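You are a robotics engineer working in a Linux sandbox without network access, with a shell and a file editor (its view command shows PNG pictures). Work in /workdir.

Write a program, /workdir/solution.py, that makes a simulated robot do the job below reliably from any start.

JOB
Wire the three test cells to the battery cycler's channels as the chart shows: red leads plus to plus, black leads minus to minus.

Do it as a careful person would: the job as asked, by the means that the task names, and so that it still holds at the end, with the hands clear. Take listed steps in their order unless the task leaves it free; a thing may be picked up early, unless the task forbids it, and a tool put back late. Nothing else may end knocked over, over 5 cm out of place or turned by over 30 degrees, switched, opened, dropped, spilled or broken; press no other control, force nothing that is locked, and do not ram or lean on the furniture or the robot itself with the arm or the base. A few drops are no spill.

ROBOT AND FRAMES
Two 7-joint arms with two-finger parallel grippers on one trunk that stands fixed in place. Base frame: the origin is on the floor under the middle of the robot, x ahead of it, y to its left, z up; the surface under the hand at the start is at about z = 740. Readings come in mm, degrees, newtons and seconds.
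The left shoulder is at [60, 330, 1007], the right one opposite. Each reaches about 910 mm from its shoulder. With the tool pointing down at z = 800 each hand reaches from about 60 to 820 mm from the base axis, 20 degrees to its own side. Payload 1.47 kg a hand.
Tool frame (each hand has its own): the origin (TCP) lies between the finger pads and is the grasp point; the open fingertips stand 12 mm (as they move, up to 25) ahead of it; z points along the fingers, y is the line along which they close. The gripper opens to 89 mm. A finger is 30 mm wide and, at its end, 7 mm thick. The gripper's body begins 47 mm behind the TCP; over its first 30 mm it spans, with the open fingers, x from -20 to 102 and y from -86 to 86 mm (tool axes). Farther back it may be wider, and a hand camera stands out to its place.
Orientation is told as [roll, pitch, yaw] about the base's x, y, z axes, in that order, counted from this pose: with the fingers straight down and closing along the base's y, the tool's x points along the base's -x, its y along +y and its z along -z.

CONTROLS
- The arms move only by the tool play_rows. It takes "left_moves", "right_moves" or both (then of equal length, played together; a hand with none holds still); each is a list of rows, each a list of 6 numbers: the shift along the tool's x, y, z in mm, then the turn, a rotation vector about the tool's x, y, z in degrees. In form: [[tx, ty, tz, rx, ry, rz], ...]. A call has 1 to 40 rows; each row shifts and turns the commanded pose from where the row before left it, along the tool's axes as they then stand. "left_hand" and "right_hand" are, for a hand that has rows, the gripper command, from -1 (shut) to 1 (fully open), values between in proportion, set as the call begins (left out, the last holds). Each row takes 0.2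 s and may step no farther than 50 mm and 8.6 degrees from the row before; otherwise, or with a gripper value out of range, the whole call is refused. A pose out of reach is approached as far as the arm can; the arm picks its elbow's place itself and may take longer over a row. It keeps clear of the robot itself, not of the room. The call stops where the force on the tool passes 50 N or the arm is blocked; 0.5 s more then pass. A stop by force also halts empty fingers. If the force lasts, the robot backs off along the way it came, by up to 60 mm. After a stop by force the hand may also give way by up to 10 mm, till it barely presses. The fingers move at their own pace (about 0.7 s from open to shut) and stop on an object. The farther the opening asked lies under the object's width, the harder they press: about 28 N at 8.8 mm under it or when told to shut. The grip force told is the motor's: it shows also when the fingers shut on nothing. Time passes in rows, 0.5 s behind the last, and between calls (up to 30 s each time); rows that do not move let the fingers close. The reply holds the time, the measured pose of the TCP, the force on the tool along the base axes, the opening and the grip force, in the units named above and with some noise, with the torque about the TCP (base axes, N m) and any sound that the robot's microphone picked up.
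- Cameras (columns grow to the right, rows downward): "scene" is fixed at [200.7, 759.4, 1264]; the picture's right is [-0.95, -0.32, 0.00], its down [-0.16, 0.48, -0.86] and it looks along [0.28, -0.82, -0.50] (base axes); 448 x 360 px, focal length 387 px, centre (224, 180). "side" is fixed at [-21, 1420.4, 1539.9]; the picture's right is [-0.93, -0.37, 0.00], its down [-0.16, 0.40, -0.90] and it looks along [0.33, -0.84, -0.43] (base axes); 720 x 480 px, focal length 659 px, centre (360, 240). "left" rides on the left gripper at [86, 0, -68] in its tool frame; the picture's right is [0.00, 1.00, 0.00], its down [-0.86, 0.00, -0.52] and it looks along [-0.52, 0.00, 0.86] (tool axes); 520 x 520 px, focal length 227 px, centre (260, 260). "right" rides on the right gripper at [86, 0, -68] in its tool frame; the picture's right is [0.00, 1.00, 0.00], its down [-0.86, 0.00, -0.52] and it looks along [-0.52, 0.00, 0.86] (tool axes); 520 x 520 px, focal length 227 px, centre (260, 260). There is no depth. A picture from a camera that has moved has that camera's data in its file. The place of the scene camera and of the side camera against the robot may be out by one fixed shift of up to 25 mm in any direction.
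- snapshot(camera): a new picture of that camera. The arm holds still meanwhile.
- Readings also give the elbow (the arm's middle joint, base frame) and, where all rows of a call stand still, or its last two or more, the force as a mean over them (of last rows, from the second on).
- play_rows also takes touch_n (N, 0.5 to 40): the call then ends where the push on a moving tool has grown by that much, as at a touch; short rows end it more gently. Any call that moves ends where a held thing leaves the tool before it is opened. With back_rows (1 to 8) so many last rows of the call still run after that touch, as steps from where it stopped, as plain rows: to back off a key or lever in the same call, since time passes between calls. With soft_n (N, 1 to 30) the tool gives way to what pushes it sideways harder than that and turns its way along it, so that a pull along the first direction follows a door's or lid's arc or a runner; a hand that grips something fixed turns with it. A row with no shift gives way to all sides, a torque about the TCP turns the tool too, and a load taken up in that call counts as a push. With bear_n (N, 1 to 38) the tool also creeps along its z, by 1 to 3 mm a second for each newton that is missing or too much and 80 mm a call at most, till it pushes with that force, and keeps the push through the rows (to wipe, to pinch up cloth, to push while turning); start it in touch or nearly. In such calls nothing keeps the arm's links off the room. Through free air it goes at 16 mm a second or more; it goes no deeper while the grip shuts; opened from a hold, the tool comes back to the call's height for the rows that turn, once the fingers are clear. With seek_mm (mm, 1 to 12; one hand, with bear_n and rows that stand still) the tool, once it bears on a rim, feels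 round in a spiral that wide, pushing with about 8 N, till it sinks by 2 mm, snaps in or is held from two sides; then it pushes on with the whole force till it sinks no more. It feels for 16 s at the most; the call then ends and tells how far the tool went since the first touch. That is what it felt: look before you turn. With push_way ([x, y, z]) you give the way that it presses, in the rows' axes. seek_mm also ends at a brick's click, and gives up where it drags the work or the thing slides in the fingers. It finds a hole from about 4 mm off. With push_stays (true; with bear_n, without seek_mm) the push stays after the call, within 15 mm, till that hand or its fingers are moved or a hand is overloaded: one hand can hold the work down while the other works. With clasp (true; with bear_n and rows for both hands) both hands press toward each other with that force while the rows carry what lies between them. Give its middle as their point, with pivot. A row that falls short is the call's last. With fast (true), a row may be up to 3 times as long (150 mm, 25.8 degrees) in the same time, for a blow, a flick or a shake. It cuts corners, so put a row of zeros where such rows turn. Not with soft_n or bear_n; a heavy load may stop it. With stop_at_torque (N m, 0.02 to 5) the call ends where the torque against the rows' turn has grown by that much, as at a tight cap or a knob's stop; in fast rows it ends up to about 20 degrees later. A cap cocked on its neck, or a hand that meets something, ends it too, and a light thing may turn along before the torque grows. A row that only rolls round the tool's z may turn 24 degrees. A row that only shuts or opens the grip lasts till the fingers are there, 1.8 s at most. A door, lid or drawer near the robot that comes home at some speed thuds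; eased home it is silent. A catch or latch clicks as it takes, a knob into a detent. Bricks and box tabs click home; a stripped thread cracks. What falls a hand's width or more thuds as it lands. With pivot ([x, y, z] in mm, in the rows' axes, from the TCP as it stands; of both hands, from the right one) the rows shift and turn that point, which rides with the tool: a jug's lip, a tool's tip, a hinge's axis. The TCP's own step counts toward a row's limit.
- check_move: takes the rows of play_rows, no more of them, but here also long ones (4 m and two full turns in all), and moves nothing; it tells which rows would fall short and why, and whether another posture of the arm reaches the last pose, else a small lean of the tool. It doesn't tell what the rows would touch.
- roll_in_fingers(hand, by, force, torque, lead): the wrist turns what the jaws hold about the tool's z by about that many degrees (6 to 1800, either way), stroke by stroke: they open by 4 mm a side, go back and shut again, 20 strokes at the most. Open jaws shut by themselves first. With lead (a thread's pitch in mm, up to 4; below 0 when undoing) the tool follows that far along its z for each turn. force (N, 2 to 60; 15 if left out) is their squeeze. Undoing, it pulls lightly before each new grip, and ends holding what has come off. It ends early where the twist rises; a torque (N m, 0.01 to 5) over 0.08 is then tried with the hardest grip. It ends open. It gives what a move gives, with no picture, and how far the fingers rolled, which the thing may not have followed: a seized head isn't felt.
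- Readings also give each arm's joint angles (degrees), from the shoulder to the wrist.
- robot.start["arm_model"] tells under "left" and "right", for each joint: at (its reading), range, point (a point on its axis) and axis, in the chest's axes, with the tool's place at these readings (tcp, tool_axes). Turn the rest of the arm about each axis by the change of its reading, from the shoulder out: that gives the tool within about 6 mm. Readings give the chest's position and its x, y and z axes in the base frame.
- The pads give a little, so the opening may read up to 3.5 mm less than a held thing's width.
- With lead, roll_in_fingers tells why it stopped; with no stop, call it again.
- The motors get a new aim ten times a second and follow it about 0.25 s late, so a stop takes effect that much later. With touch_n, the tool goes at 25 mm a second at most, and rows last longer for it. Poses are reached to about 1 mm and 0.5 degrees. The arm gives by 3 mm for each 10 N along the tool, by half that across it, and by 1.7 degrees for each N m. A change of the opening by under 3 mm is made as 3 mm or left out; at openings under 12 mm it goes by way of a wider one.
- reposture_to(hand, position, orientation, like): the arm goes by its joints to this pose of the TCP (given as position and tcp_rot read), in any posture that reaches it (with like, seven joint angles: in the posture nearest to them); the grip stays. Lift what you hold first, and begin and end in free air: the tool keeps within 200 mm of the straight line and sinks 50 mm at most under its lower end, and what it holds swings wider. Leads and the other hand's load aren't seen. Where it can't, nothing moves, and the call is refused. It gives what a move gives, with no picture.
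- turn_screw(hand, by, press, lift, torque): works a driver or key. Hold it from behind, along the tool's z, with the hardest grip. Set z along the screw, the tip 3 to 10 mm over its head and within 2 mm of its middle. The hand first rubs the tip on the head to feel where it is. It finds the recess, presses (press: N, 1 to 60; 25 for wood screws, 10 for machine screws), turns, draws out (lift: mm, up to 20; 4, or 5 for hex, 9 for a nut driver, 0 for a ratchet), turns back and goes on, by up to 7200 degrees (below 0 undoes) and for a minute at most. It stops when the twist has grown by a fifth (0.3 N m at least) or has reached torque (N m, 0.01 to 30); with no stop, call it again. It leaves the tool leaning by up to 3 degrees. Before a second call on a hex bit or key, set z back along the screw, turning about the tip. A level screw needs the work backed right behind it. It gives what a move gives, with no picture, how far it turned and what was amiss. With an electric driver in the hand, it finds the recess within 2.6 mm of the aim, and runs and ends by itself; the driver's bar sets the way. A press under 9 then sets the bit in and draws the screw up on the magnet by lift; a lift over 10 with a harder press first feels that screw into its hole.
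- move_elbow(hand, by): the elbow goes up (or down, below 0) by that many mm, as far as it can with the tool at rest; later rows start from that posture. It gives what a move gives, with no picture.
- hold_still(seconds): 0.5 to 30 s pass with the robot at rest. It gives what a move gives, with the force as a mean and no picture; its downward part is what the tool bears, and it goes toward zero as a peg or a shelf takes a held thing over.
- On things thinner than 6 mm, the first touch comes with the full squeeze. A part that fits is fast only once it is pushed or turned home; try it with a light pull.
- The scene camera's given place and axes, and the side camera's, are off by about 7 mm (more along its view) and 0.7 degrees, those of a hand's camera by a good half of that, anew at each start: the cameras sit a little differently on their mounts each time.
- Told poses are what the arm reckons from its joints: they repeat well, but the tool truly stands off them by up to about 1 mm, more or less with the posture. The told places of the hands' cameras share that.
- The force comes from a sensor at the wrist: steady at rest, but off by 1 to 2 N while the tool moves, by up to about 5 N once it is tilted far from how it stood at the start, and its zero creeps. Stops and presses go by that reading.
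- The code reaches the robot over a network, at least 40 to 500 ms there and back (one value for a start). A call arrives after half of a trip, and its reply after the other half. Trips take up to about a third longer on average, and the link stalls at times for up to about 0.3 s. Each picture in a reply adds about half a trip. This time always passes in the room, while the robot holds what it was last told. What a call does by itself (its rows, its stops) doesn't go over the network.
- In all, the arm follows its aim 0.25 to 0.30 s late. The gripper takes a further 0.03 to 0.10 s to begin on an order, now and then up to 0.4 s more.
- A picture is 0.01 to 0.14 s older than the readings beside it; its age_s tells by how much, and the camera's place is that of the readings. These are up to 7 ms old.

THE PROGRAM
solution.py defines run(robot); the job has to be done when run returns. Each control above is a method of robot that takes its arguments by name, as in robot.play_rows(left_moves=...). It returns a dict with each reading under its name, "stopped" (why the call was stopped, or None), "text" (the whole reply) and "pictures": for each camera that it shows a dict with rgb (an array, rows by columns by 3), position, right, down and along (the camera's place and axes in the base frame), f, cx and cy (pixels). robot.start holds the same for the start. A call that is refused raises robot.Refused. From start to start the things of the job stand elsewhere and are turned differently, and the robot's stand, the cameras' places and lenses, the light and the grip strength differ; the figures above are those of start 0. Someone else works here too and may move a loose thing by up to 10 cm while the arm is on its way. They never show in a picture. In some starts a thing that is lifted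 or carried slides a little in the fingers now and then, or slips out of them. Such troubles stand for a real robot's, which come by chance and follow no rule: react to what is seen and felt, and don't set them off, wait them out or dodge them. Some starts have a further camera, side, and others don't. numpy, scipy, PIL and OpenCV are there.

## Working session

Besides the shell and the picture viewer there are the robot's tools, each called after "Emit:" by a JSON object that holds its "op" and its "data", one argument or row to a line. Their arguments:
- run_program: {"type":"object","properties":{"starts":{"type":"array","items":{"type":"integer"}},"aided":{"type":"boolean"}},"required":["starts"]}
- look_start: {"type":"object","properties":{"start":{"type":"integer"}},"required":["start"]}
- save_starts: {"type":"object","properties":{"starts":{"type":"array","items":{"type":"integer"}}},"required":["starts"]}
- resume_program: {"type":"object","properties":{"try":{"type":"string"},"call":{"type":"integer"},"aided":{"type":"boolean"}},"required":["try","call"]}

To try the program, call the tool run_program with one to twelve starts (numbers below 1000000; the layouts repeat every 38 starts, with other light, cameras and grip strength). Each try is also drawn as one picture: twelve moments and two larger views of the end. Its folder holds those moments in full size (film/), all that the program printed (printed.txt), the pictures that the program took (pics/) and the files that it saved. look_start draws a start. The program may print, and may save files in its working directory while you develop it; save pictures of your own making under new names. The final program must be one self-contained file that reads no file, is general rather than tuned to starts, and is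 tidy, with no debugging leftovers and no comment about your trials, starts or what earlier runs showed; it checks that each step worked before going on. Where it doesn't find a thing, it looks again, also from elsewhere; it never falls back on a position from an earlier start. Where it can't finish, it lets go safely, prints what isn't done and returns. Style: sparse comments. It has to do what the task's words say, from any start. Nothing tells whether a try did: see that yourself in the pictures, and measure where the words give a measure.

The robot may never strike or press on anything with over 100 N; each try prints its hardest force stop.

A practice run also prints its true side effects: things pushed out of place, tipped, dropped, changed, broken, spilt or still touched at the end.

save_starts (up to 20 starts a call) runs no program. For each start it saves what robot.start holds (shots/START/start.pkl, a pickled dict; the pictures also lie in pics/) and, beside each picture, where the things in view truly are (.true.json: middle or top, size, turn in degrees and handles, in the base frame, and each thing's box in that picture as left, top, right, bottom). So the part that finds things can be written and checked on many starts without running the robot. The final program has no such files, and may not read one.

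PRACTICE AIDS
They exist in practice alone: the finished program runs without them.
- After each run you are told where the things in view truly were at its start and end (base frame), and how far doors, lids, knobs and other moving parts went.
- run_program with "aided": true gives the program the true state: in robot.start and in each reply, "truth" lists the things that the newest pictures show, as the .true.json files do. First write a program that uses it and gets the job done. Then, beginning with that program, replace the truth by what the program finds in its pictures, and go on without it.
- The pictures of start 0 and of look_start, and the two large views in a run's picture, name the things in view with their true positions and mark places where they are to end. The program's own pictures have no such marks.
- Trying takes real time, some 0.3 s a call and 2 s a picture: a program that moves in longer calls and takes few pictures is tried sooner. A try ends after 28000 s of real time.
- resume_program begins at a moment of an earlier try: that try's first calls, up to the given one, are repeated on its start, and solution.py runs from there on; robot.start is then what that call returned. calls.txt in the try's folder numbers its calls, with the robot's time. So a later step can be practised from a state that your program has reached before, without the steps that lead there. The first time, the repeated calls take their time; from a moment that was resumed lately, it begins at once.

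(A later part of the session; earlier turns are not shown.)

View /workdir/view/m.png

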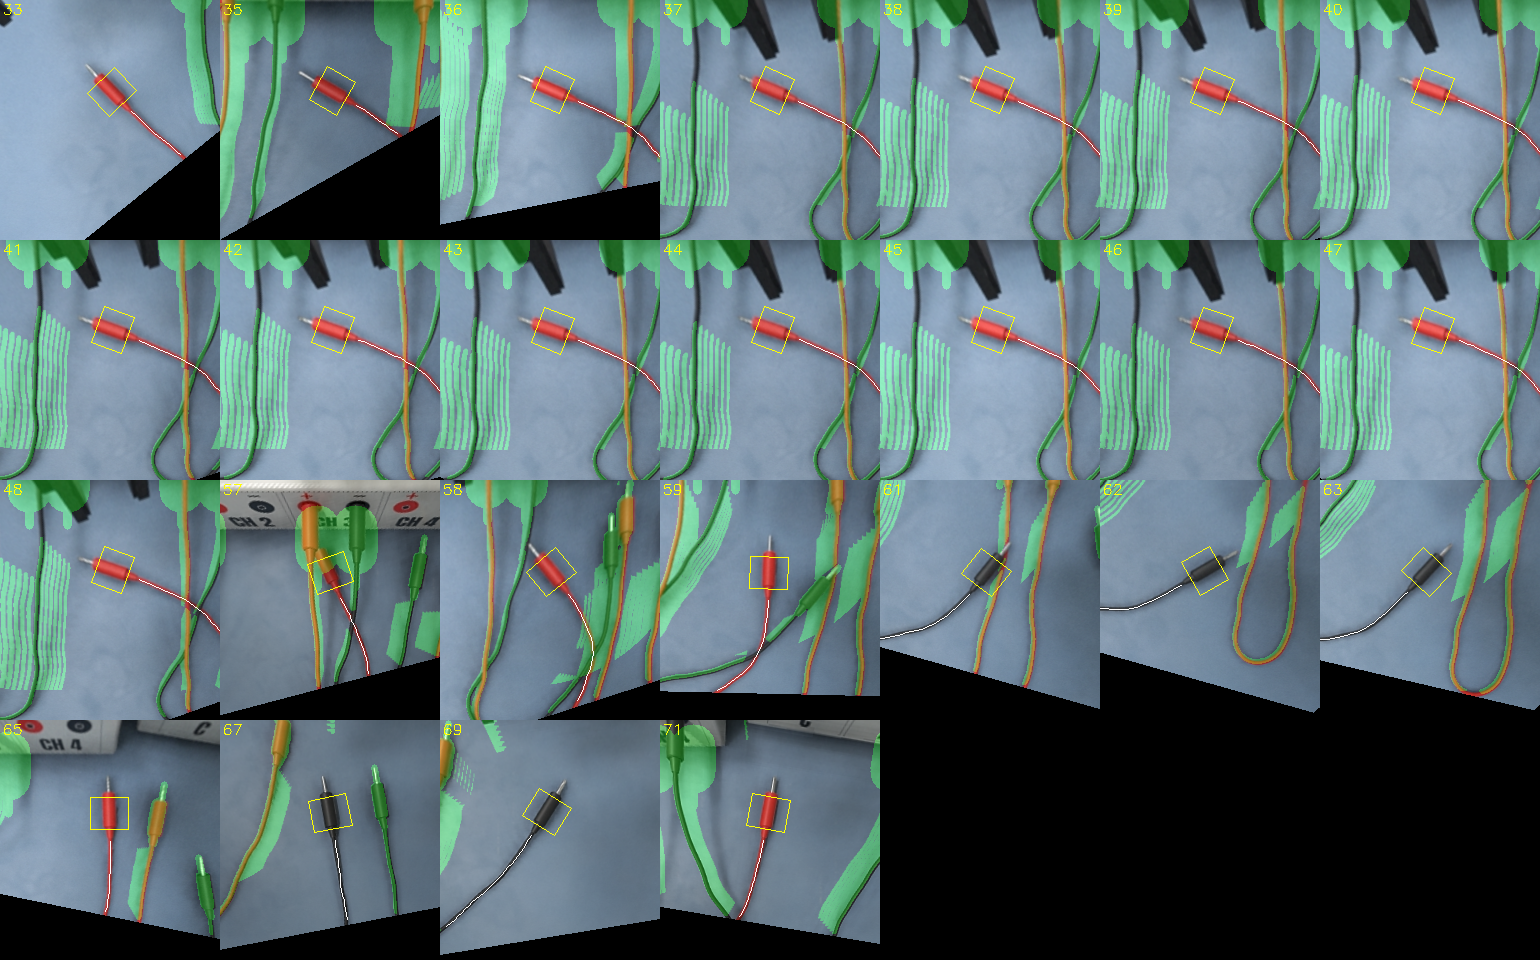

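```bash
cd /workdir && ls dev runs && wc -l dev/p*.py && cat dev/p3_motion.py dev/p5_job.py
```

```text
dev:
base.py
build.sh
cal0.py
cal1.py
crop.py
dbg.py
e1.py
e2.py
e3.py
e4.py
e5.py
e6.py
e7.py
e8.py
ik.py
ld.py
maps.py
mont.py
notes.sh
p1_vision.py
p2_plugs.py
p2b_chart.py
p3_motion.py
p4_plan.py
p5_job.py
scenes.py
show.py
sol_012.py
sum.sh
t1.py
t10.py
t11.py
t12.py
t13.py
t14.py
t2.py
t3.py
t4.py
t5.py
t6.py
t7.py
t8.py
t9.py

runs:
002_start0
003_start0
003_start1
003_start5
004_start0
005_start0
006_start0
007_start10
007_start11
007_start12
007_start14
007_start15
007_start17
007_start19
007_start2
007_start4
007_start8
008_start0
009_start0
010_start0
011_start1
012_start0
013_start2
013_start3
014_start0
014_start1
014_start2
014_start3
014_start4
014_start5
  286 dev/p1_vision.py
  178 dev/p2_plugs.py
   67 dev/p2b_chart.py
  108 dev/p3_motion.py
   69 dev/p4_plan.py
  375 dev/p5_job.py
 1083 total


# ---------------------------------------------------------------- arms

class Trouble(Exception):
    """A step didn't work."""


class Lost(Trouble):
    """A thing wasn't found anywhere."""


def at_height(place, z):
    return np.array([place[0], place[1], z])


def down(yaw):
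    return np.array([0.0, 0.0, yaw])


class Arm:
    """One arm. Rows add to the commanded pose, so that pose is kept as `aim` and `aim_angles`."""

    def __init__(self, robot, side):
        self.robot, self.side, self.reply = robot, side, robot.start
        self.sign = 1 if side == "left" else -1
        self.shoulder = np.add(robot.start["arm_model"][side]["point"][0], robot.start["chest position"])
        self.camera = None
        self.aim, self.aim_angles = self.read("position"), self.read("tcp_rot")

    def read(self, name):
        return np.array(self.reply[f"{self.side}_{name}"], float)

    @property
    def position(self):
        return self.read("position")

    @property
    def angles(self):
        return self.aim_angles + wrap(self.read("tcp_rot") - self.aim_angles)

    @property
    def axes(self):
        return tool_axes(*self.angles)

    @property
    def width(self):
        return float(self.read("width"))

    def stretch(self, places):
        return np.linalg.norm((np.asarray(places) - self.shoulder)[..., :2], axis=-1)

    def wrist_yaw(self, yaw):
        """The same yaw, counted the way this wrist can turn to it."""
        return self.sign * ((self.sign * yaw + 90.0) % 360.0 - 90.0)

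    @staticmethod
    def rows(start, start_angles, position, angles, step, turn_step):
        way, turn = position - start, angles - start_angles
        count = int(max(np.linalg.norm(way) / step, np.abs(turn).sum() / turn_step)) + 1
        axes = [tool_axes(*start_angles + turn * i / count) for i in range(count + 1)]
        return [[*(now.T @ way / count).tolist(), *Rotation.from_matrix(now.T @ then).as_rotvec(degrees=True).tolist()]
                for now, then in zip(axes, axes[1:])]

    def move(self, position, angles=None, via=(), step=40.0, width=None, **options):
        """Goes to a pose in straight legs, turning on the first; returns whether it got there without a stop."""
        angles = self.aim_angles if angles is None else np.array(angles, float)
        poses = [(self.aim, self.aim_angles)] + [(np.array(place, float), angles) for place in (*via, position)]
        rows = [row for start, end in zip(poses, poses[1:]) for row in self.rows(*start, *end, step, 7.5)]
        if width is not None:
            options[f"{self.side}_hand"] = float(np.clip(width / 44.5 - 1, -1, 1))
        for first in range(0, len(rows), 40):
            self.reply = self.robot.play_rows(**{f"{self.side}_moves": rows[first:first + 40]}, **options)
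            if self.reply["stopped"] or "out of reach" in self.reply["text"]:
                self.aim_angles = (self.aim_angles + angles) / 2
                self.relax()
                return False
        self.aim, self.aim_angles = poses[-1]
        return True

    def relax(self):
        """Counts the next move from the measured pose."""
        self.aim, self.aim_angles = self.position, self.angles

    def seek(self):
        """Feels round for a hole with the pin that the fingers hold."""
        self.reply = self.robot.play_rows(**{f"{self.side}_moves": [[0.0] * 6] * 2}, bear_n=10, seek_mm=5, push_way=[-1, 0, 0])
        self.relax()

    def reaches(self, *poses):
        """Whether the tool can go through these (position, angles) one after the other."""
        poses = [(self.aim, self.aim_angles), *poses]
        rows = [row for start, end in zip(poses, poses[1:]) for row in self.rows(*start, *end, 1000.0, 90.0)]
        return "fall short" not in self.robot.check_move(**{f"{self.side}_moves": rows})["text"]

    def grip(self, width):
        self.move(self.aim, width=width)
        return self.width

    def rise(self, z):
        if self.aim[2] < z - 5:
            self.move(at_height(self.aim, z))

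    def look(self):
        self.reply = self.robot.hold_still(seconds=0.5)
        picture = self.robot.snapshot(camera=self.side)["pictures"][self.side]
        self.camera = self.camera or Camera(picture, self.position, self.axes)
        return View(picture["rgb"], self.camera, self.position, self.axes, self.width)


# ---------------------------------------------------------------- the job

class Job:
    def __init__(self, robot):
        self.arms = [Arm(robot, "left"), Arm(robot, "right")]
        self.arm = None
        self.panels, self.leads, self.wiring = None, [], []
        self.resting_pose = None

    @property
    def sockets(self):
        return [socket for lead in self.leads for socket in lead.sockets]

    @property
    def filled(self):
        return [socket for socket in self.sockets if socket.plug]

    @property
    def loose(self):
        return [plug for lead in self.leads for plug in lead.plugs if all(s.plug is not plug for s in lead.sockets)]

    def park(self, arm):
        arm.rise(HOVER_Z + 20)
        arm.move([380, 400 * arm.sign, 1020], down(0))

    def use(self, arm):
        if arm is not self.arm:
            self.park(self.arms[arm is self.arms[0]])
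            self.arm = arm
        return arm

    def nearest_arm(self, place):
        return min(self.arms, key=lambda arm: arm.stretch(place))

    # ------------------------------------------------------------ looking

    def find_boxes(self):
        arm = self.arm
        arm.rise(HOVER_Z + 20)
        for place, pitch in (([380, 0, 1040], -15), ([330, 40, 1060], -22), ([400, -40, 1090], -15), ([330, 0, 980], -25)):
            arm.move(place, [0, pitch, 0], width=89)
            panels = find_panels(arm.look())
            if panels:
                return panels
        raise Trouble("the cycler and the two cell holders weren't found")

    def calibrate_camera(self, arm):
        panels = [self.panels[1 - arm.sign], self.panels[1]]
        middle = (panels[0].pose[:3] + panels[1].pose[:3]) / 2
        poses = [((-110, 0, 90), (0, -30, 0)), ((-90, 60, 70), (0, -10, -25)), ((-90, -60, 70), (0, -10, 25)),
                 ((-70, 0, 75), (20, 0, 0)), ((-70, 0, 75), (-20, 0, 0))]
        arm.move([380, 0, 1040], [0, -15, 0], width=89)
        views = [arm.look()]
        for shift in (0, -25):
            for offset, angles in poses:
                arm.move(middle + offset + [shift, shift * arm.sign, 0], angles)
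                views.append(arm.look())
            if calibrate(arm.camera, views, panels) < 0.5:
                return
        raise Trouble(f"the sockets couldn't be measured with the {arm.side} camera")

    def read_wiring(self):
        arm, cycler = self.arm, self.panels[1]
        arm.rise(1000)
        for ahead, left, z in ((60, 0, 1020), (40, 70, 1020), (40, -70, 1020), (20, 0, 960), (90, 0, 1050)):
            arm.move([cycler.pose[0] + ahead, cycler.pose[1] + left, z], [0, -50, 0], width=89)
            rows = read_chart(arm.look(), cycler)
            if len(rows) == len(dict(rows)) == len({channel for _, channel in rows}) == 3:
                return rows
        raise Trouble("the chart couldn't be read")

    def lookouts(self, backs):
        """Places over the table from which to look for plugs, at these distances before the boxes."""
        cycler = self.panels[1]
        for back, arm, aside in itertools.product(backs, self.arms, (60, 210, 360, 510)):
            face = np.interp(aside, [100, 260], [cycler.pose[0], self.panels[1 - arm.sign].pose[0]])
            yield arm, np.array([face - back, cycler.pose[1] + arm.sign * aside, LOOKOUT_Z])

    def look_down(self, arm, place, yaw=0.0):
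        self.use(arm).rise(HOVER_Z)
        arm.move(place, down(yaw), width=OPENING)
        return TableMap(arm.look(), self.panels)

    def survey(self):
        self.use(self.arms[0])
        self.panels = self.find_boxes()
        seen = []
        for arm in self.arms:
            self.calibrate_camera(self.use(arm))
            self.wiring = self.wiring or self.read_wiring()
            seen += [plug for taker, place in self.lookouts([85]) if taker is arm for plug in self.look_down(arm, place).plugs()]
        for back in (45.0, 170.0, 250.0, None):
            plugs = {colour: distinct(p for p in seen if p.colour == colour and p.score > 0.7)[:6] for colour in (RED, BLACK)}
            if all(len(found) == 6 for found in plugs.values()):
                break
            if back is None:
                raise Trouble("not all of the six leads were found")
            seen += [plug for lookout in self.lookouts([back]) for plug in self.look_down(*lookout).plugs()]
        for pole, (colour, sign) in enumerate(((RED, "+"), (BLACK, "-"))):
            links = []
            for cell, channel in self.wiring:
                holder, place = divmod(CELLS.index(cell), 2)
                links.append([Socket(self.panels[2 * holder], 2 * place + pole, f"cell {cell} {sign}"),
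                              Socket(self.panels[1], 2 * CHANNELS.index(channel) + pole, f"CH {channel} {sign}")])
            links.sort(key=lambda link: link[0].point()[1] + link[1].point()[1])
            self.leads += [Lead(pair, link) for pair, link in zip(pair_up(plugs[colour]), links)]

    def track(self, table):
        """Moves the loose plugs to where this map shows them; returns those that it shows."""
        shown, found = [], table.plugs()
        for colour in (RED, BLACK):
            known = [plug for plug in self.loose if plug.colour == colour]
            near = [any(np.linalg.norm(a.centre - b.centre) < 15 and abs(wrap(a.yaw - b.yaw)) < 30 for a in known) for b in found]
            fresh = [plug for plug, expected in zip(found, near) if plug.colour == colour and (expected or plug.score > 0.66)]
            gaps = np.array([[np.linalg.norm(a.centre - b.centre) for b in fresh] for a in known]).reshape(len(known), len(fresh))
            for i, j in zip(*linear_sum_assignment(np.sqrt(gaps))):
                if gaps[i, j] > 20: note('moved', colour, known[i].centre, fresh[j].centre, fresh[j].yaw, fresh[j].score * 100) #DBG
                known[i].centre, known[i].yaw, known[i].score = fresh[j].centre, fresh[j].yaw, fresh[j].score
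                shown.append(known[i])
        return shown

    def hover(self, plug, ahead=40.0, left=0.0):
        arm = self.arm if self.arm.stretch(plug.centre) < ARM_REACH else self.nearest_arm(plug.centre)
        yaw = arm.sign * np.clip(arm.sign * plug.yaw, -15, 40)
        return self.look_down(arm, at_height(plug.centre + ahead * heading(yaw) + left * heading(yaw + 90), HOVER_Z), yaw)

    def search(self, plug):
        """Maps from round where the plug was last seen, then from ever farther off."""
        for aside in ((20, 70), (20, -70), (-50, 0), (85, 0)):
            yield self.hover(plug, *aside)
        for arm, place in sorted(self.lookouts([50, 160, 270]), key=lambda lookout: np.linalg.norm(lookout[1] - plug.centre)):
            yield self.look_down(arm, place)

    def locate(self, plug):
        """A map from over the plug, wherever it has got to."""
        elsewhere = self.search(plug)
        for _ in range(4):
            expected, table = plug.centre, self.hover(plug)
            if plug not in self.track(table):
                table = next((table for table in elsewhere if plug in self.track(table)), None)
            if table is None:
                break
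            if np.linalg.norm(plug.centre - expected) < 30:
                return table
        raise Lost(f"a {plug.colour} plug wasn't found")

    def find_boxes_again(self):
        for panel, found in zip(self.panels, self.find_boxes()):
            if np.linalg.norm(found.pose[:2] - panel.pose[:2]) > 12 or abs(found.yaw - panel.yaw) > 5:
                panel.pose = found.pose
        for panel in self.panels:
            refit(panel, self.face_view(panel), range(panel.count))

    def face_view(self, panel):
        place = at_height(panel.point(0, 0, 60), LOOKOUT_Z)
        arm = self.use(self.arm if self.arm.stretch(place) < ARM_REACH else self.nearest_arm(place))
        arm.rise(HOVER_Z)
        arm.move(place, down(panel.yaw), width=89)
        return arm.look()

    # ------------------------------------------------------------ picking up

    def hand_fits(self, place, yaw):
        """Whether the finger links and the camera stay off the boxes with the fingers on the table here."""
        outline = np.array([[22, 0], [22, 68], [22, -68], [-15, 68], [-15, -68], [-90, 20], [-90, -20]])
        points = place + outline @ [heading(yaw), heading(yaw + 90)]
        return not any(panel.covers(points, 2.0).any() for panel in self.panels)

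    def can_take(self, arm, hold, *onward):
        yaw = arm.wrist_yaw(hold.yaw)
        poses = [(at_height(hold.place, z), down(yaw)) for z in (HOVER_Z, GRASP_Z)]
        return abs(yaw) < 200 and self.hand_fits(hold.place, yaw) and arm.reaches(*poses, *onward)

    def take(self, hold):
        """Lowers the open fingers and shuts them; returns the width held, or 0 if they came down on something."""
        arm, yaw = self.arm, self.arm.wrist_yaw(hold.yaw)
        arm.move(at_height(hold.place, CARRY_Z - 20), down(yaw), via=[at_height(hold.place, HOVER_Z)], width=hold.opening)
        arm.relax()
        arm.move(at_height(hold.place, GRASP_Z - (0 if hold.on_barrel else 1)), down(yaw), touch_n=4.0)
        say(arm, 'down') #DBG
        if arm.position[2] > GRASP_Z + 1.8:
            return 0.0
        self.resting_pose = (at_height(arm.aim, GRASP_Z), down(yaw))
        return arm.grip(0)

    def draw_cost(self, hold, goal, turn, after, table, clutter, taker):
        grip = after.point(-GRIP_BACK)
        shares = np.linspace(0.2, 1, 5)
        way = hold.place + shares[:, None] * (goal - hold.place)
        if not all(self.hand_fits(place, hold.yaw + share * turn) for place, share in zip(way, shares)):
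            return np.inf
        unknown = np.maximum(clutter, ~table.seen)
        cost = np.linalg.norm(goal - hold.place) / 4 + table.overlap(clutter, way, hold.yaw, (-16, 16, 17)).mean() / 4
        cost += table.overlap(unknown, grip, after.yaw, (-16, 16, 19), PIN_LANE) / (1 if hold.on_barrel else 4)
        cost += table.overlap(clutter, grip, after.yaw, (-30, 50, 32)) / 6 + abs(after.yaw) / 2
        cost += 200 * (not self.hand_fits(after.point(30), after.yaw))
        cost += 10 * max(taker.stretch(grip) - ARM_REACH + 25, 0)
        return cost + 3 * max(min(panel.pose[0] for panel in self.panels) - 240 - grip[0], 0)

    def shift(self, plug, table, clutter, taker):
        """Draws a plug that is hemmed in, askew or too far off to a clear place where `taker` can pick it up."""
        arm = self.arm
        spots = [(plug.point(ahead), plug.yaw, True, abs(ahead + GRIP_BACK) / 4) for ahead in (-GRIP_BACK, 6, 16, 24, -14, -24)]
        spots += [(point, yaw, False, 25.0 + 2 * i) for i, (point, yaw) in enumerate(table.cord(plug)[2:-3:2])]
        holds = [Hold(place, along, skew, *rest) for place, along, *rest in spots for skew in (0, 20, -20, 40, -40, 180)]
        for hold in sorted(holds, key=lambda hold: hold.drawback + hold.blockage(plug, table, clutter)):
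            if not self.can_take(arm, hold):
                continue
            yaw = arm.wrist_yaw(hold.yaw)
            draws = sorted(((self.draw_cost(hold, *draw, table, clutter, taker), draw) for draw in hold.draws(plug)), key=lambda d: d[0])
            for cost, (goal, turn, after) in draws[:12:3]:
                if cost < np.inf and self.can_take(arm, hold, (at_height(goal, GRASP_Z), down(yaw + turn))):
                    note('SHIFT', plug.colour, plug.centre, plug.yaw, 'hold', hold.place, yaw, hold.opening, hold.on_barrel, float(hold.blockage(plug, table, clutter)), 'goal', goal, turn, cost) #DBG
                    plug.tried.append(hold.place)
                    if self.take(hold) > 1.5:
                        say(arm, 'held') #DBG
                        arm.move(arm.aim + 3 * UP, touch_n=GUARD)
                        arm.move(at_height(goal, arm.aim[2]), down(yaw + turn), touch_n=GUARD)
                        say(arm, 'drawn') #DBG
                        share = np.linalg.norm((arm.aim - hold.place)[:2]) / np.linalg.norm(goal - hold.place)
                        plug.centre, plug.yaw = plug.centre + share * (after.centre - plug.centre), after.yaw
                        self.resting_pose = (at_height(arm.aim, GRASP_Z), arm.aim_angles)
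                    self.let_go()
                    return
        raise Trouble(f"a {plug.colour} plug can't be reached")

    def let_go(self):
        """Sets down whatever the hand holds, opens it and lifts it clear."""
        arm = self.arm
        if self.resting_pose and arm.width > 1.5:
            position, angles = self.resting_pose
            if np.linalg.norm((arm.aim - position)[:2]) > 5:
                arm.move(at_height(arm.aim, np.clip(CARRY_Z, arm.aim[2], arm.aim[2] + 45)), touch_n=GUARD)
                arm.move(at_height(position, arm.aim[2]), angles, touch_n=2 * GUARD)
            arm.move(at_height(arm.aim, position[2] + 0.5), touch_n=4.0)
        self.resting_pose = None
        arm.grip(max(OPENING + 2, arm.width))
        arm.rise(HOVER_Z)

    def pick_up(self, plug, socket):
        """Takes the plug squarely by its barrel; returns its pin's tip in the tool frame."""
        for _ in range(7):
            arms = [arm for arm in self.arms if arm.stretch(socket.point(20)) < ARM_REACH] or [self.nearest_arm(socket.point())]
            arm = min(arms, key=lambda a: max(a.stretch([socket.point(20), plug.centre])) + 4 * max(-a.sign * plug.yaw - 20, 0))
            self.use(arm if arm.stretch(plug.centre) < ARM_REACH else self.nearest_arm(plug.centre))
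            table = self.locate(plug)
            clutter = table.clutter(plug, [other for other in self.loose if other is not plug], self.filled)
            holds = [Hold(plug.point(-GRIP_BACK), plug.yaw, skew) for skew in (0, 15, -15)]
            in_lane = table.overlap(clutter, holds[0].place, plug.yaw, PIN_LANE)
            note('at', plug.colour, plug.centre, plug.yaw, plug.score * 100, 'blocked', float(holds[0].blockage(plug, table, clutter)), float(in_lane)); keep(table, clutter, plug) #DBG
            holds = [h for h in holds if h.blockage(plug, table, clutter) + in_lane < 10 and arm.stretch(h.place) < ARM_REACH]
            hold = next((hold for hold in holds if self.can_take(self.use(arm), hold)), None)
            if hold is None:
                self.shift(plug, table, clutter, arm)
            elif abs(self.take(hold) - BARREL_WIDTH) < 1.0:
                say(arm, 'grip') #DBG
                return np.array([-PIN_TIP - (plug.centre - arm.position) @ heading(hold.yaw), 0.0, arm.position[2] - PLUG_Z])
            else:
                say(arm, 'BAD GRIP') #DBG
                plug.tried.append(hold.place)
                self.let_go()
        raise Trouble(f"a {plug.colour} plug couldn't be got clear of the cords")

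    # ------------------------------------------------------------ plugging in

    def carry(self, plug, position, angles=None, via=()):
        arm = self.arm
        arrived = arm.move(position, angles, via, touch_n=GUARD)
        if not arrived: say(arm, 'carry stop') #DBG
        if abs(arm.width - BARREL_WIDTH) > 1.5 or "left the" in (arm.reply["stopped"] or ""):
            if arm.width < 1.5:
                plug.centre, plug.yaw = at_height(arm.position, PLUG_Z), wrap(arm.angles[2])
            raise Trouble(f"a {plug.colour} plug slipped")
        if not arrived:
            raise Trouble(f"a {plug.colour} lead caught on something")

    def plug_in(self, plug, socket, tip):
        arm, panel = self.arm, socket.panel
        square = down(panel.yaw)

        def tool_at(depth, high=AIM_HIGH):
            return socket.point(-depth) + high * UP - tool_axes(*square) @ tip

        def depth():
            return (arm.position + arm.axes @ tip - socket.point()) @ heading(panel.yaw)

        self.carry(plug, at_height(arm.aim, CARRY_Z))
        self.carry(plug, tool_at(-8), square, via=[at_height(tool_at(-18), CARRY_Z), tool_at(-16)])
        bore = find_bore(arm.look(), panel, socket.index)
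        if bore is None:
            self.let_go()
            self.find_boxes_again()
            raise Trouble(f"{socket.name} wasn't where it had been")
        note('bore', bore - socket.point(), 'tip', tip) #DBG
        panel.pose[:2] += (bore - socket.point())[:2]
        arm.relax()
        arm.move(tool_at(9), square, via=[tool_at(-5.5)], step=3.0, touch_n=11.0)
        say(arm, 'in %.1f' % depth()) #DBG
        entered = depth() > 4.5
        if not entered:
            stuck = depth()
            arm.seek()
            say(arm, 'SEEK %.1f' % depth()) #DBG
            entered = depth() > stuck + 4
            if entered:
                # A new grip, since the search leaves the hand askew and the plug would jam.
                arm.grip(OPENING - 2)
                arm.relax()
                arm.move(tool_at(depth(), 0.0), square)
                entered = abs(arm.grip(0) - BARREL_WIDTH) < 1.0
        snapped = "snap" in arm.reply["text"]
        for target in (24, 27, 30, 33) if entered else ():
            free = arm.move(tool_at(target), square, step=3.0, touch_n=24.0)
            snapped |= "snap" in arm.reply["text"]
            push = -arm.read("contact_force") @ heading(panel.yaw)
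            say(arm, 'home %d %.1f' % (target, depth())) #DBG
            if snapped and (push > 10 or not free):
                arm.move(arm.position, arm.angles)
                self.resting_pose, socket.plug = None, plug
                self.let_go()
                return
            if push > 26 or not free:
                break
        arm.move(tool_at(-14), square, step=5.0)
        arm.look() #DBG
        raise Trouble(f"a plug didn't go home in {socket.name}")

    def wire(self):
        while step := next_step(self.leads):
            plug, socket = step
            for _ in range(3):
                note('=====', plug.colour, plug.centre, '->', socket.name, self.arm.reply['time_s']) #DBG
                try:
                    self.plug_in(plug, socket, self.pick_up(plug, socket))
                    break
                except Trouble as trouble:
                    print(f"Trouble with {socket.name}: {trouble}.")
                    note('TROUBLE', trouble) #DBG
                    self.let_go()
                    socket.failures += 3 if isinstance(trouble, Lost) else 1
                    if socket.failures >= MAX_FAILURES or isinstance(trouble, Lost):
                        break

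    def inspect(self):
        """Looks at every socket again; returns whether all that were filled still are."""
        emptied = []
        for panel in sorted(self.panels, key=lambda panel: self.arm.stretch(panel.pose[:3])):
            view = self.face_view(panel)
            emptied += [socket for socket in self.filled if socket.panel is panel and looks_empty(view, panel, socket.index)]
        for socket in emptied:
            print(f"The plug has come out of {socket.name}.")
            socket.plug.centre, socket.plug = at_height(socket.point(60), PLUG_Z), None
        return not emptied


def run(robot):
    job = Job(robot)
    try:
        job.survey()
        note(job.wiring, *[p.pose for p in job.panels], *[a.camera.correction for a in job.arms]) #DBG
        for _ in range(3):
            job.wire()
            if job.inspect():
                break
        undone = [socket.name for socket in job.sockets if not socket.plug]
        print(f"Not done: no plug in {', '.join(undone)}." if undone else "All three cells are wired.")
    except (Trouble, robot.Refused) as trouble:
        print(f"Not done: {trouble}.")
        job.let_go()
    finally: dump([p.pose for p in job.panels]) #DBG
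    final(job) #DBG
    for arm in job.arms:
        job.park(arm)
```

```bash
cd /workdir && cat dev/p2_plugs.py dev/p4_plan.py dev/dbg.py dev/build.sh dev/sum.sh dev/notes.sh dev/ik.py
```

```text
# ---------------------------------------------------------------- plugs

class Plug:
    """A plug lying on the table: the middle of its barrel, and the way its pin points."""

    def __init__(self, colour, centre, yaw, score=1.0):
        self.colour, self.centre, self.yaw, self.score = colour, np.array([*centre[:2], PLUG_Z]), wrap(yaw), score
        self.tried = []

    def point(self, ahead, left=0.0):
        ahead, left = (np.asarray(a, float)[..., None] for a in (ahead, left))
        return self.centre + ahead * heading(self.yaw) + left * heading(self.yaw + 90)


def distinct(plugs):
    """The best sighting of each plug, best first."""
    kept = []
    for plug in sorted(plugs, key=lambda p: -p.score):
        if all(np.linalg.norm(other.point([-12, 0, 12]) - plug.centre, axis=1).min() > 10 for other in kept):
            kept.append(plug)
    return kept


def plug_pattern():
    """Points on and round a plug, as (ahead, left), with weights that sum to 1 on a plug of one colour."""
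    parts = [(np.arange(-15.5, 16, 2.2), [-5, -2.5, 0, 2.5, 5], 1.0),
             (np.arange(-15.5, 16, 2.2), [-10, -8, 8, 10], -0.5),
             ([19, 21, 23], [-5.5, -3.5, 3.5, 5.5], -0.4),
             ([20, 23, 26, 29, 32], [0], -0.1),
             ([-19, -21, -23], [-2, 0, 2], 0.3),
             ([-26, -29, -32], [0], 0.2),
             ([-21, -24, -27, -30], [-6, 6], -0.5)]
    points = [list(itertools.product(ahead, left)) for ahead, left, _ in parts]
    return np.concatenate(points), np.concatenate([[w / len(p)] * len(p) for p, (_, _, w) in zip(points, parts)])


class TableMap:
    """The table round a view's camera from straight above, at 1 mm a cell: where red and black things are."""

    def __init__(self, view, panels, reach=240):
        self.view = view
        self.corner = view.eye()[0][:2] - reach
        cells = np.stack(np.meshgrid(*[np.arange(2 * reach)] * 2, indexing="ij"), -1)
        points = np.dstack([cells + self.corner, np.full(cells.shape[:2], PLUG_Z)])
        rgb = view.sample(points)
        self.seen = ~np.isnan(rgb[..., 0]) & (view.project(points)[..., 1] < FINGERTIP_ROW)
        for panel in panels:
            self.seen &= ~panel.covers(points, margin=2.0)
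        rgb[~self.seen] = 0
        rgb = cv2.GaussianBlur(rgb, (0, 0), 0.6)
        shade = rgb[..., 1:].mean(-1) + 5.0
        table = ndimage.grey_closing(ndimage.median_filter(shade, 5), size=31)
        warmth = np.log((rgb[..., 0] + 5.0) / (rgb[..., 2] + 5.0))
        warmth = (warmth - np.median(warmth[self.seen] if self.seen.any() else 0)).clip(0, 0.22)
        self.solid = ((0.62 - shade / table + warmth) / 0.2).clip(0, 1) * self.seen
        red = ((redness(rgb) - 0.08) / 0.17).clip(0, 1)
        self.maps = {RED: self.solid * red, BLACK: self.solid * (1 - red)}

    def at(self, image, points):
        cells = np.moveaxis(np.asarray(points)[..., :2] - self.corner, -1, 0)
        return ndimage.map_coordinates(image, cells, output=np.float32, order=1)

    def best_fits(self, colour, centres, yaws):
        """For each centre, the best score of the plug pattern and its yaw."""
        pattern, weights = plug_pattern()
        turned_patterns = np.array([pattern @ [heading(yaw)[:2], heading(yaw + 90)[:2]] for yaw in yaws])
        scores = self.at(self.maps[colour], centres[:, None, None] + turned_patterns) @ weights - 0.5
        return scores.max(1), np.asarray(yaws)[scores.argmax(1)]

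    def plugs(self):
        found = []
        for colour, image in self.maps.items():
            thick = ndimage.uniform_filter(image, 7)[::3, ::3] > 0.8
            seeds = (np.argwhere(thick) * 3 + self.corner)[:3000]
            scores, yaws = self.best_fits(colour, seeds, np.arange(0, 360, 12.0))
            while len(seeds) and scores.max() > 0.35:
                centre, yaw = seeds[scores.argmax()], yaws[scores.argmax()]
                scores[np.linalg.norm(seeds - centre, axis=1) < 8] = 0
                for step in (1.0, 0.4):
                    near = centre + step * np.array(list(itertools.product(range(-3, 4), repeat=2)))
                    score, turn = self.best_fits(colour, near, yaw + 2 * step * np.arange(-4, 5))
                    best = score > score.max() - 0.01
                    centre, yaw = near[best].mean(0), turn[best].mean()
                found.append(Plug(colour, centre, yaw, score.max()))
        return [plug for plug in distinct(found) if plug.score > 0.45 and self.shows(plug)]

    def shows(self, plug):
        """Whether a plug there would show whole, and steeply enough for its shadow not to blur its outline."""
        sight = plug.centre - self.view.eye()[0]
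        steep = abs(sight @ heading(plug.yaw + 90)) < -0.6 * sight[2] and np.linalg.norm(sight[:2]) < -0.85 * sight[2]
        return steep and self.at(self.seen, plug.point([-32, -32, 20, 20], [-8, 8, -8, 8])).min() > 0.9

    def cord(self, plug, length=130.0, step=5.0):
        """The plug's cord as far as it shows, traced back from the plug as (point, yaw toward the plug)."""
        point, yaw, path = plug.point(-27.0), plug.yaw, []
        turns = np.arange(-24.0, 25.0, 3.0)
        for _ in range(int(length / step)):
            rays = point - np.array([heading(yaw + turn) for turn in turns])[:, None] * np.arange(3.0, 14.0)[:, None]
            beside = 2.0 * np.array([heading(yaw + turn + 90) for turn in turns])[:, None]
            own = (2 * self.at(self.maps[plug.colour], rays) + self.at(self.solid, rays + beside)
                   + self.at(self.solid, rays - beside) + self.at(self.solid, rays)).mean(1) / 5
            if own.max() < 0.25:
                break
            yaw += turns[np.argmax(own - 0.1 * (turns / 24) ** 2)]
            point = point - step * heading(yaw)
            if np.linalg.norm(point - plug.centre) < 30:
                break
            path.append((point, yaw))
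        return path

    def draw(self, image, points, thickness, value):
        cells = np.rint(np.asarray(points)[:, 1::-1] - self.corner[::-1]).astype(np.int32)
        cv2.polylines(image, [cells], False, value, thickness)

    def clutter(self, plug, others, filled):
        """Where a finger coming down might meet anything but this plug and its own cord.

        One picture doesn't tell a cord's height, so near filled sockets it counts at every height it may hang at.
        """
        foreign = (self.solid > 0.6).astype(np.uint8)
        self.draw(foreign, plug.point([-13, 9]), 22, 0)
        self.draw(foreign, [plug.point(32), plug.point(-27), *[point for point, _ in self.cord(plug)]], 11, 0)
        foreign = cv2.morphologyEx(foreign, cv2.MORPH_OPEN, np.ones((2, 2), np.uint8)).astype(np.float32)
        clutter, eye = foreign.copy(), self.view.eye()[0]
        for other in others:
            self.draw(foreign, other.point([-22, 24]), 18, 0)
        hanging = np.zeros(foreign.shape, np.uint8)
        for socket in filled:
            self.draw(hanging, socket.point([0, 60]), 330, 1)
        for z in np.arange(PLUG_Z + 7, SOCKET_Z, 7):
            scale = (eye[2] - z) / (eye[2] - PLUG_Z)
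            shift = (1 - scale) * (eye[:2] - self.corner)[::-1]
            raised = cv2.warpAffine(foreign, np.column_stack([scale * np.eye(2), shift]), foreign.shape)
            clutter = np.maximum(clutter, raised * hanging)
        for other in others:
            self.draw(clutter, other.point([-27, 34]), 5, 1)
        for socket in filled:
            self.draw(clutter, socket.point([0, 25]), 44, 1)
            self.draw(clutter, socket.point([0, 60]), 8, 1)
        return clutter

    def overlap(self, image, places, yaw, *areas):
        """How many square mm of the image lie in these (rear, front, half width) areas, set at each place."""
        spots = np.concatenate([np.mgrid[rear:front + 0.1:2, -half:half + 0.1:2].reshape(2, -1).T for rear, front, half in areas])
        return 4 * self.at(image, np.asarray(places)[..., None, :] + spots @ [heading(yaw), heading(yaw + 90)]).sum(-1)


class Hold:
    """A way to take a plug or its cord where that runs at the yaw `along`; the hand is turned by `skew` against it."""

    def __init__(self, place, along, skew, on_barrel=True, drawback=0.0):
        self.place, self.yaw, self.on_barrel = place, along + skew, on_barrel
        self.flip = 180.0 * (abs(skew) > 90)
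        slant = abs(np.tan(np.radians(skew)))
        self.opening = (OPENING if on_barrel else 14.0) + 30 * slant
        self.drawback = drawback + 12 * slant + self.flip / 30

    def blockage(self, plug, table, clutter):
        """The clutter under the open fingers, and more where this hold has been tried already."""
        repeats = sum(np.linalg.norm(self.place - place) < 7 for place in plug.tried)
        return table.overlap(clutter, self.place, self.yaw, (-16, 16, self.opening / 2 + 9)) + 60 * repeats

    def draws(self, plug):
        """Ways to draw the plug with this hold, as (where the hand goes, its turn, the plug afterwards)."""
        if self.on_barrel:
            yaw = wrap(self.yaw - self.flip)
            new_yaw, ahead = np.clip(yaw, -12, 12), (plug.centre - self.place) @ heading(plug.yaw)
            for way, length in itertools.product(range(0, 360, 15), (28, 40, 55, 75, 100, 140)):
                goal = self.place + length * heading(way)
                yield goal, new_yaw - yaw, Plug(plug.colour, goal + ahead * heading(new_yaw), new_yaw)
            return
        trail = plug.centre - self.place
        for way, length in itertools.product(range(-75, 76, 15), (55, 75, 100, 130)):
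            goal = self.place - length * heading(yaw_of(trail) + way)
            new_yaw = yaw_of(plug.centre - goal)
            yield goal, 0.0, Plug(plug.colour, goal + np.linalg.norm(trail) * heading(new_yaw), new_yaw)


# ---------------------------------------------------------------- leads and their order

class Socket:
    def __init__(self, panel, index, name):
        self.panel, self.index, self.name = panel, index, name
        self.plug, self.failures = None, 0

    def point(self, out=0.0):
        return self.panel.point(self.panel.offset(self.index), 0.0, out)


class Lead:
    """Two plugs on one cord, and the two sockets that they are to join."""

    def __init__(self, plugs, sockets):
        self.plugs, self.sockets = plugs, sockets
        self.bend = np.mean([plug.point(-CORD_LENGTH / 2) for plug in plugs], 0)

    def cord_after(self, socket, other_end):
        """Roughly how the cord will run once one plug is in this socket; other_end is a plug or a socket."""
        near = socket.point([44, 95])
        far = other_end.point([95, 44] if isinstance(other_end, Socket) else [-78, -27])
        bends = np.linspace((near[1] + far[0]) / 2, self.bend, 20)
        lengths = np.linalg.norm(bends - near[1], axis=1) + np.linalg.norm(bends - far[0], axis=1)
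        corners = [*near, bends[np.abs(lengths + 102 - CORD_LENGTH).argmin()], *far]
        return np.concatenate([np.linspace(a, b, 12) for a, b in zip(corners, corners[1:])])[:, :2]


def pair_up(plugs):
    """Splits plugs of one colour into the pairs that lie closest side by side."""
    def cost(order):
        return sum(np.linalg.norm(a.point([0, -60]) - b.point([0, -60])) for a, b in zip(order[::2], order[1::2]))

    best = min(itertools.permutations(plugs), key=cost)
    return sorted(zip(best[::2], best[1::2]), key=lambda pair: pair[0].centre[1] + pair[1].centre[1])


def next_step(leads):
    """The (plug, socket) to join next, so that as few cords as possible come to lie over loose plugs."""
    plugs = [plug for lead in leads for plug in lead.plugs]
    centres = np.array([plug.centre[:2] for plug in plugs])
    steps = []
    for lead in leads:
        for (plug, other), (socket, opposite) in itertools.product(*map(itertools.permutations, (lead.plugs, lead.sockets))):
            for second in (False, True):
                cord = lead.cord_after(socket, opposite if second else other)
                gaps = np.linalg.norm(centres[:, None] - cord, axis=2)
                gaps[plugs.index(other), len(cord) // 2:] = np.inf
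                risks = dict(zip(plugs, 1 / (1 + (gaps.min(1) / 28) ** 4)))
                effort = np.linalg.norm(socket.point(17) - plug.centre) / 600
                effort += not second and np.linalg.norm(socket.point(17) - other.centre) > 0.7 * CORD_LENGTH
                steps.append((plug, socket, (other, opposite), second, effort, risks))
    done = frozenset((socket.plug, socket) for lead in leads for socket in lead.sockets if socket.plug)
    beam, choice = {done: (0.0, None)}, None
    while beam:
        choice, following = min(beam.values(), key=lambda entry: entry[0])[1], {}
        for state, (cost, first) in beam.items():
            used = {thing for pair in state for thing in pair}
            for plug, socket, mate, second, effort, risks in steps:
                if plug in used or socket in used or socket.failures >= MAX_FAILURES or (mate in state) != second:
                    continue
                total = cost + effort + sum(risk for other, risk in risks.items() if other not in used and other is not plug)
                total += 0.0 if first else 5.0 * (socket.failures // 3)
                if total < following.get(state | {(plug, socket)}, (np.inf,))[0]:
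                    following[state | {(plug, socket)}] = (total, first or (plug, socket))
        beam = dict(sorted(following.items(), key=lambda item: item[1][0])[:400])
    return choice

# ---- development hooks
import pickle as _pk, sys as _sys
np.set_printoptions(precision=1, suppress=True, linewidth=200)
LOG, SCENES, TEXT = [], [], []
_look = Arm.look
def _look2(self, *a, **k):
    v = _look(self, *a, **k)
    tag = _sys._getframe(1).f_code.co_name
    if tag == 'look_down': tag = _sys._getframe(2).f_code.co_name
    LOG.append(dict(side=self.side, rgb=v.rgb.astype(np.uint8), position=v.position, axes=v.axes, width=v.width, cam=self.camera.__dict__, t=self.reply['time_s'], truth=self.reply.get('truth'), tag=tag))
    note('[pic %d %s %s t=%.0f]' % (len(LOG) - 1, self.side, tag, self.reply['time_s']))
    return v
Arm.look = _look2
def note(*a):
    TEXT.append(' '.join(str(np.round(x, 1)) if isinstance(x, (float, np.ndarray)) else str(x) for x in a))
def say(a, tag=''):
    r = a.reply; h = a.side
    note(tag, r['time_s'], h[0], r[h + '_position'], r[h + '_tcp_rot'], 'F', r[h + '_contact_force'], 'M', r[h + '_moment'], 'w', r[h + '_width'], r[h + '_gripper_force'], *[l[:150] for l in r['text'].split('\n') if not l.startswith(('left_', 'right_', 'chest', 'time_s')) and 'allow a turn' not in l])
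def scene(robot):
    SCENES.append(robot.snapshot(camera='scene')['pictures']['scene']['rgb'])
def dump(extra=None):
    _pk.dump((LOG, extra), open('log.pkl', 'wb'))
    _pk.dump(SCENES, open('scenes.pkl', 'wb'))
    open('notes.txt', 'w').write('\n'.join(TEXT) + '\n')
def keep(table, clutter, plug):
    X = np.stack(np.meshgrid(*[np.arange(len(clutter))] * 2, indexing='ij'), -1) + table.corner
    rgb = np.nan_to_num(table.view.sample(np.dstack([X, np.full(X.shape[:2], PLUG_Z)])))
    rgb[..., 1] += 70 * clutter
    rgb = np.ascontiguousarray(rgb.clip(0, 255).astype(np.uint8))
    table.draw(rgb, plug.point(np.array([-20, 12, 12, -20, -20]), np.array([19, 19, -19, -19, 19])), 1, (255, 255, 0))
    c = table.cord(plug)
    if c: table.draw(rgb, [p for p, _ in c], 1, (255, 255, 255))
    i, j = (plug.centre[:2] - table.corner).astype(int)
    im = np.pad(rgb, ((200, 200), (200, 200), (0, 0)))[i + 50:i + 290, j + 90:j + 310][::-1, ::-1].copy()
    cv2.putText(im, str(len(LOG) - 1), (2, 14), 0, .5, (255, 255, 0), 1)
    SCENES.append(im)
def final(job):
    dump([p.pose for p in job.panels])
    print('shifts', sum(t.startswith('SHIFT') for t in TEXT), 'seeks', sum(t.startswith('SEEK') for t in TEXT), 'pics', len(LOG))
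cd /workdir
if [ "$1" = final ]; then cat dev/p1_vision.py dev/p2_plugs.py dev/p2b_chart.py dev/p3_motion.py dev/p4_plan.py dev/p5_job.py | grep -v '#DBG' > solution.py
else cat dev/p1_vision.py dev/p2_plugs.py dev/p2b_chart.py dev/p3_motion.py dev/dbg.py dev/p4_plan.py dev/p5_job.py > solution.py; fi
python3 -c "import ast;ast.parse(open('/workdir/solution.py').read())"
for r in runs/$1*; do echo "== $r $(tail -1 $r/calls.txt) $(ls -l --time-style=+%H:%M $r/notes.txt | awk '{print $6}')"; cut -c1-160 $r/printed.txt | head -${2:-12}; done
grep -n '' runs/$1/notes.txt | sed 's/ M \[[^]]*\]//; s/ 746.5\]/]/g; s/  */ /g' | sed -n "${2:-1},${3:-9999}p" | cut -c1-${4:-170}
import pickle,numpy as np
from scipy.spatial.transform import Rotation as R
from scipy.optimize import least_squares
np.set_printoptions(precision=0,suppress=True,linewidth=200)
s=pickle.load(open('/workdir/shots/3/start.pkl','rb'))
m={k:np.array(v) for k,v in s['arm_model']['left'].items()}
C=np.array(s['chest position'])
def fk(q):
    A=np.eye(3);t=np.zeros(3);el=None
    for i in range(7):
        Ri=R.from_rotvec(m['axis'][i]*(q[i]-m['at'][i]),degrees=True).as_matrix()
        t=t+A@(m['point'][i]-Ri@m['point'][i]);A=A@Ri
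        if i==3: el=A@m['point'][3]+t+C
    return A@m['tcp']+t+C,A@m['tool_axes'].T,el
def T(yaw,pitch=0): return R.from_euler('xyz',[0,pitch,yaw],degrees=True).as_matrix()@np.diag([-1.,1,-1])
def ik(p,yaw,q0,j7=None):
    def f(q):
        P,A,_=fk(q)
        return np.r_[P-p,5*R.from_matrix(A@T(yaw).T).as_rotvec(degrees=True),0.002*(q-q0),[] if j7 is None else [q[6]-j7]]
    r=least_squares(f,q0,bounds=(m['range'][:,0],m['range'][:,1]))
    return r.x,np.abs(r.fun[:6]).max()
if __name__=='__main__':
    print(fk(m['at']))
    rng=np.random.default_rng(0)
    for p,yaw in (([560,307,810],0),([580,460,810],-5),([580,460,810],-16),([480,450,766],-25)):
        print(p,yaw)
        out=[]
        for k in range(60):
            q,e=ik(np.array(p,float),yaw,rng.uniform(m['range'][:,0],m['range'][:,1]))
            if e<0.5: out.append(np.r_[q,fk(q)[2]])
        for o in sorted(out,key=lambda o:o[8])[::2]: print(o)
```

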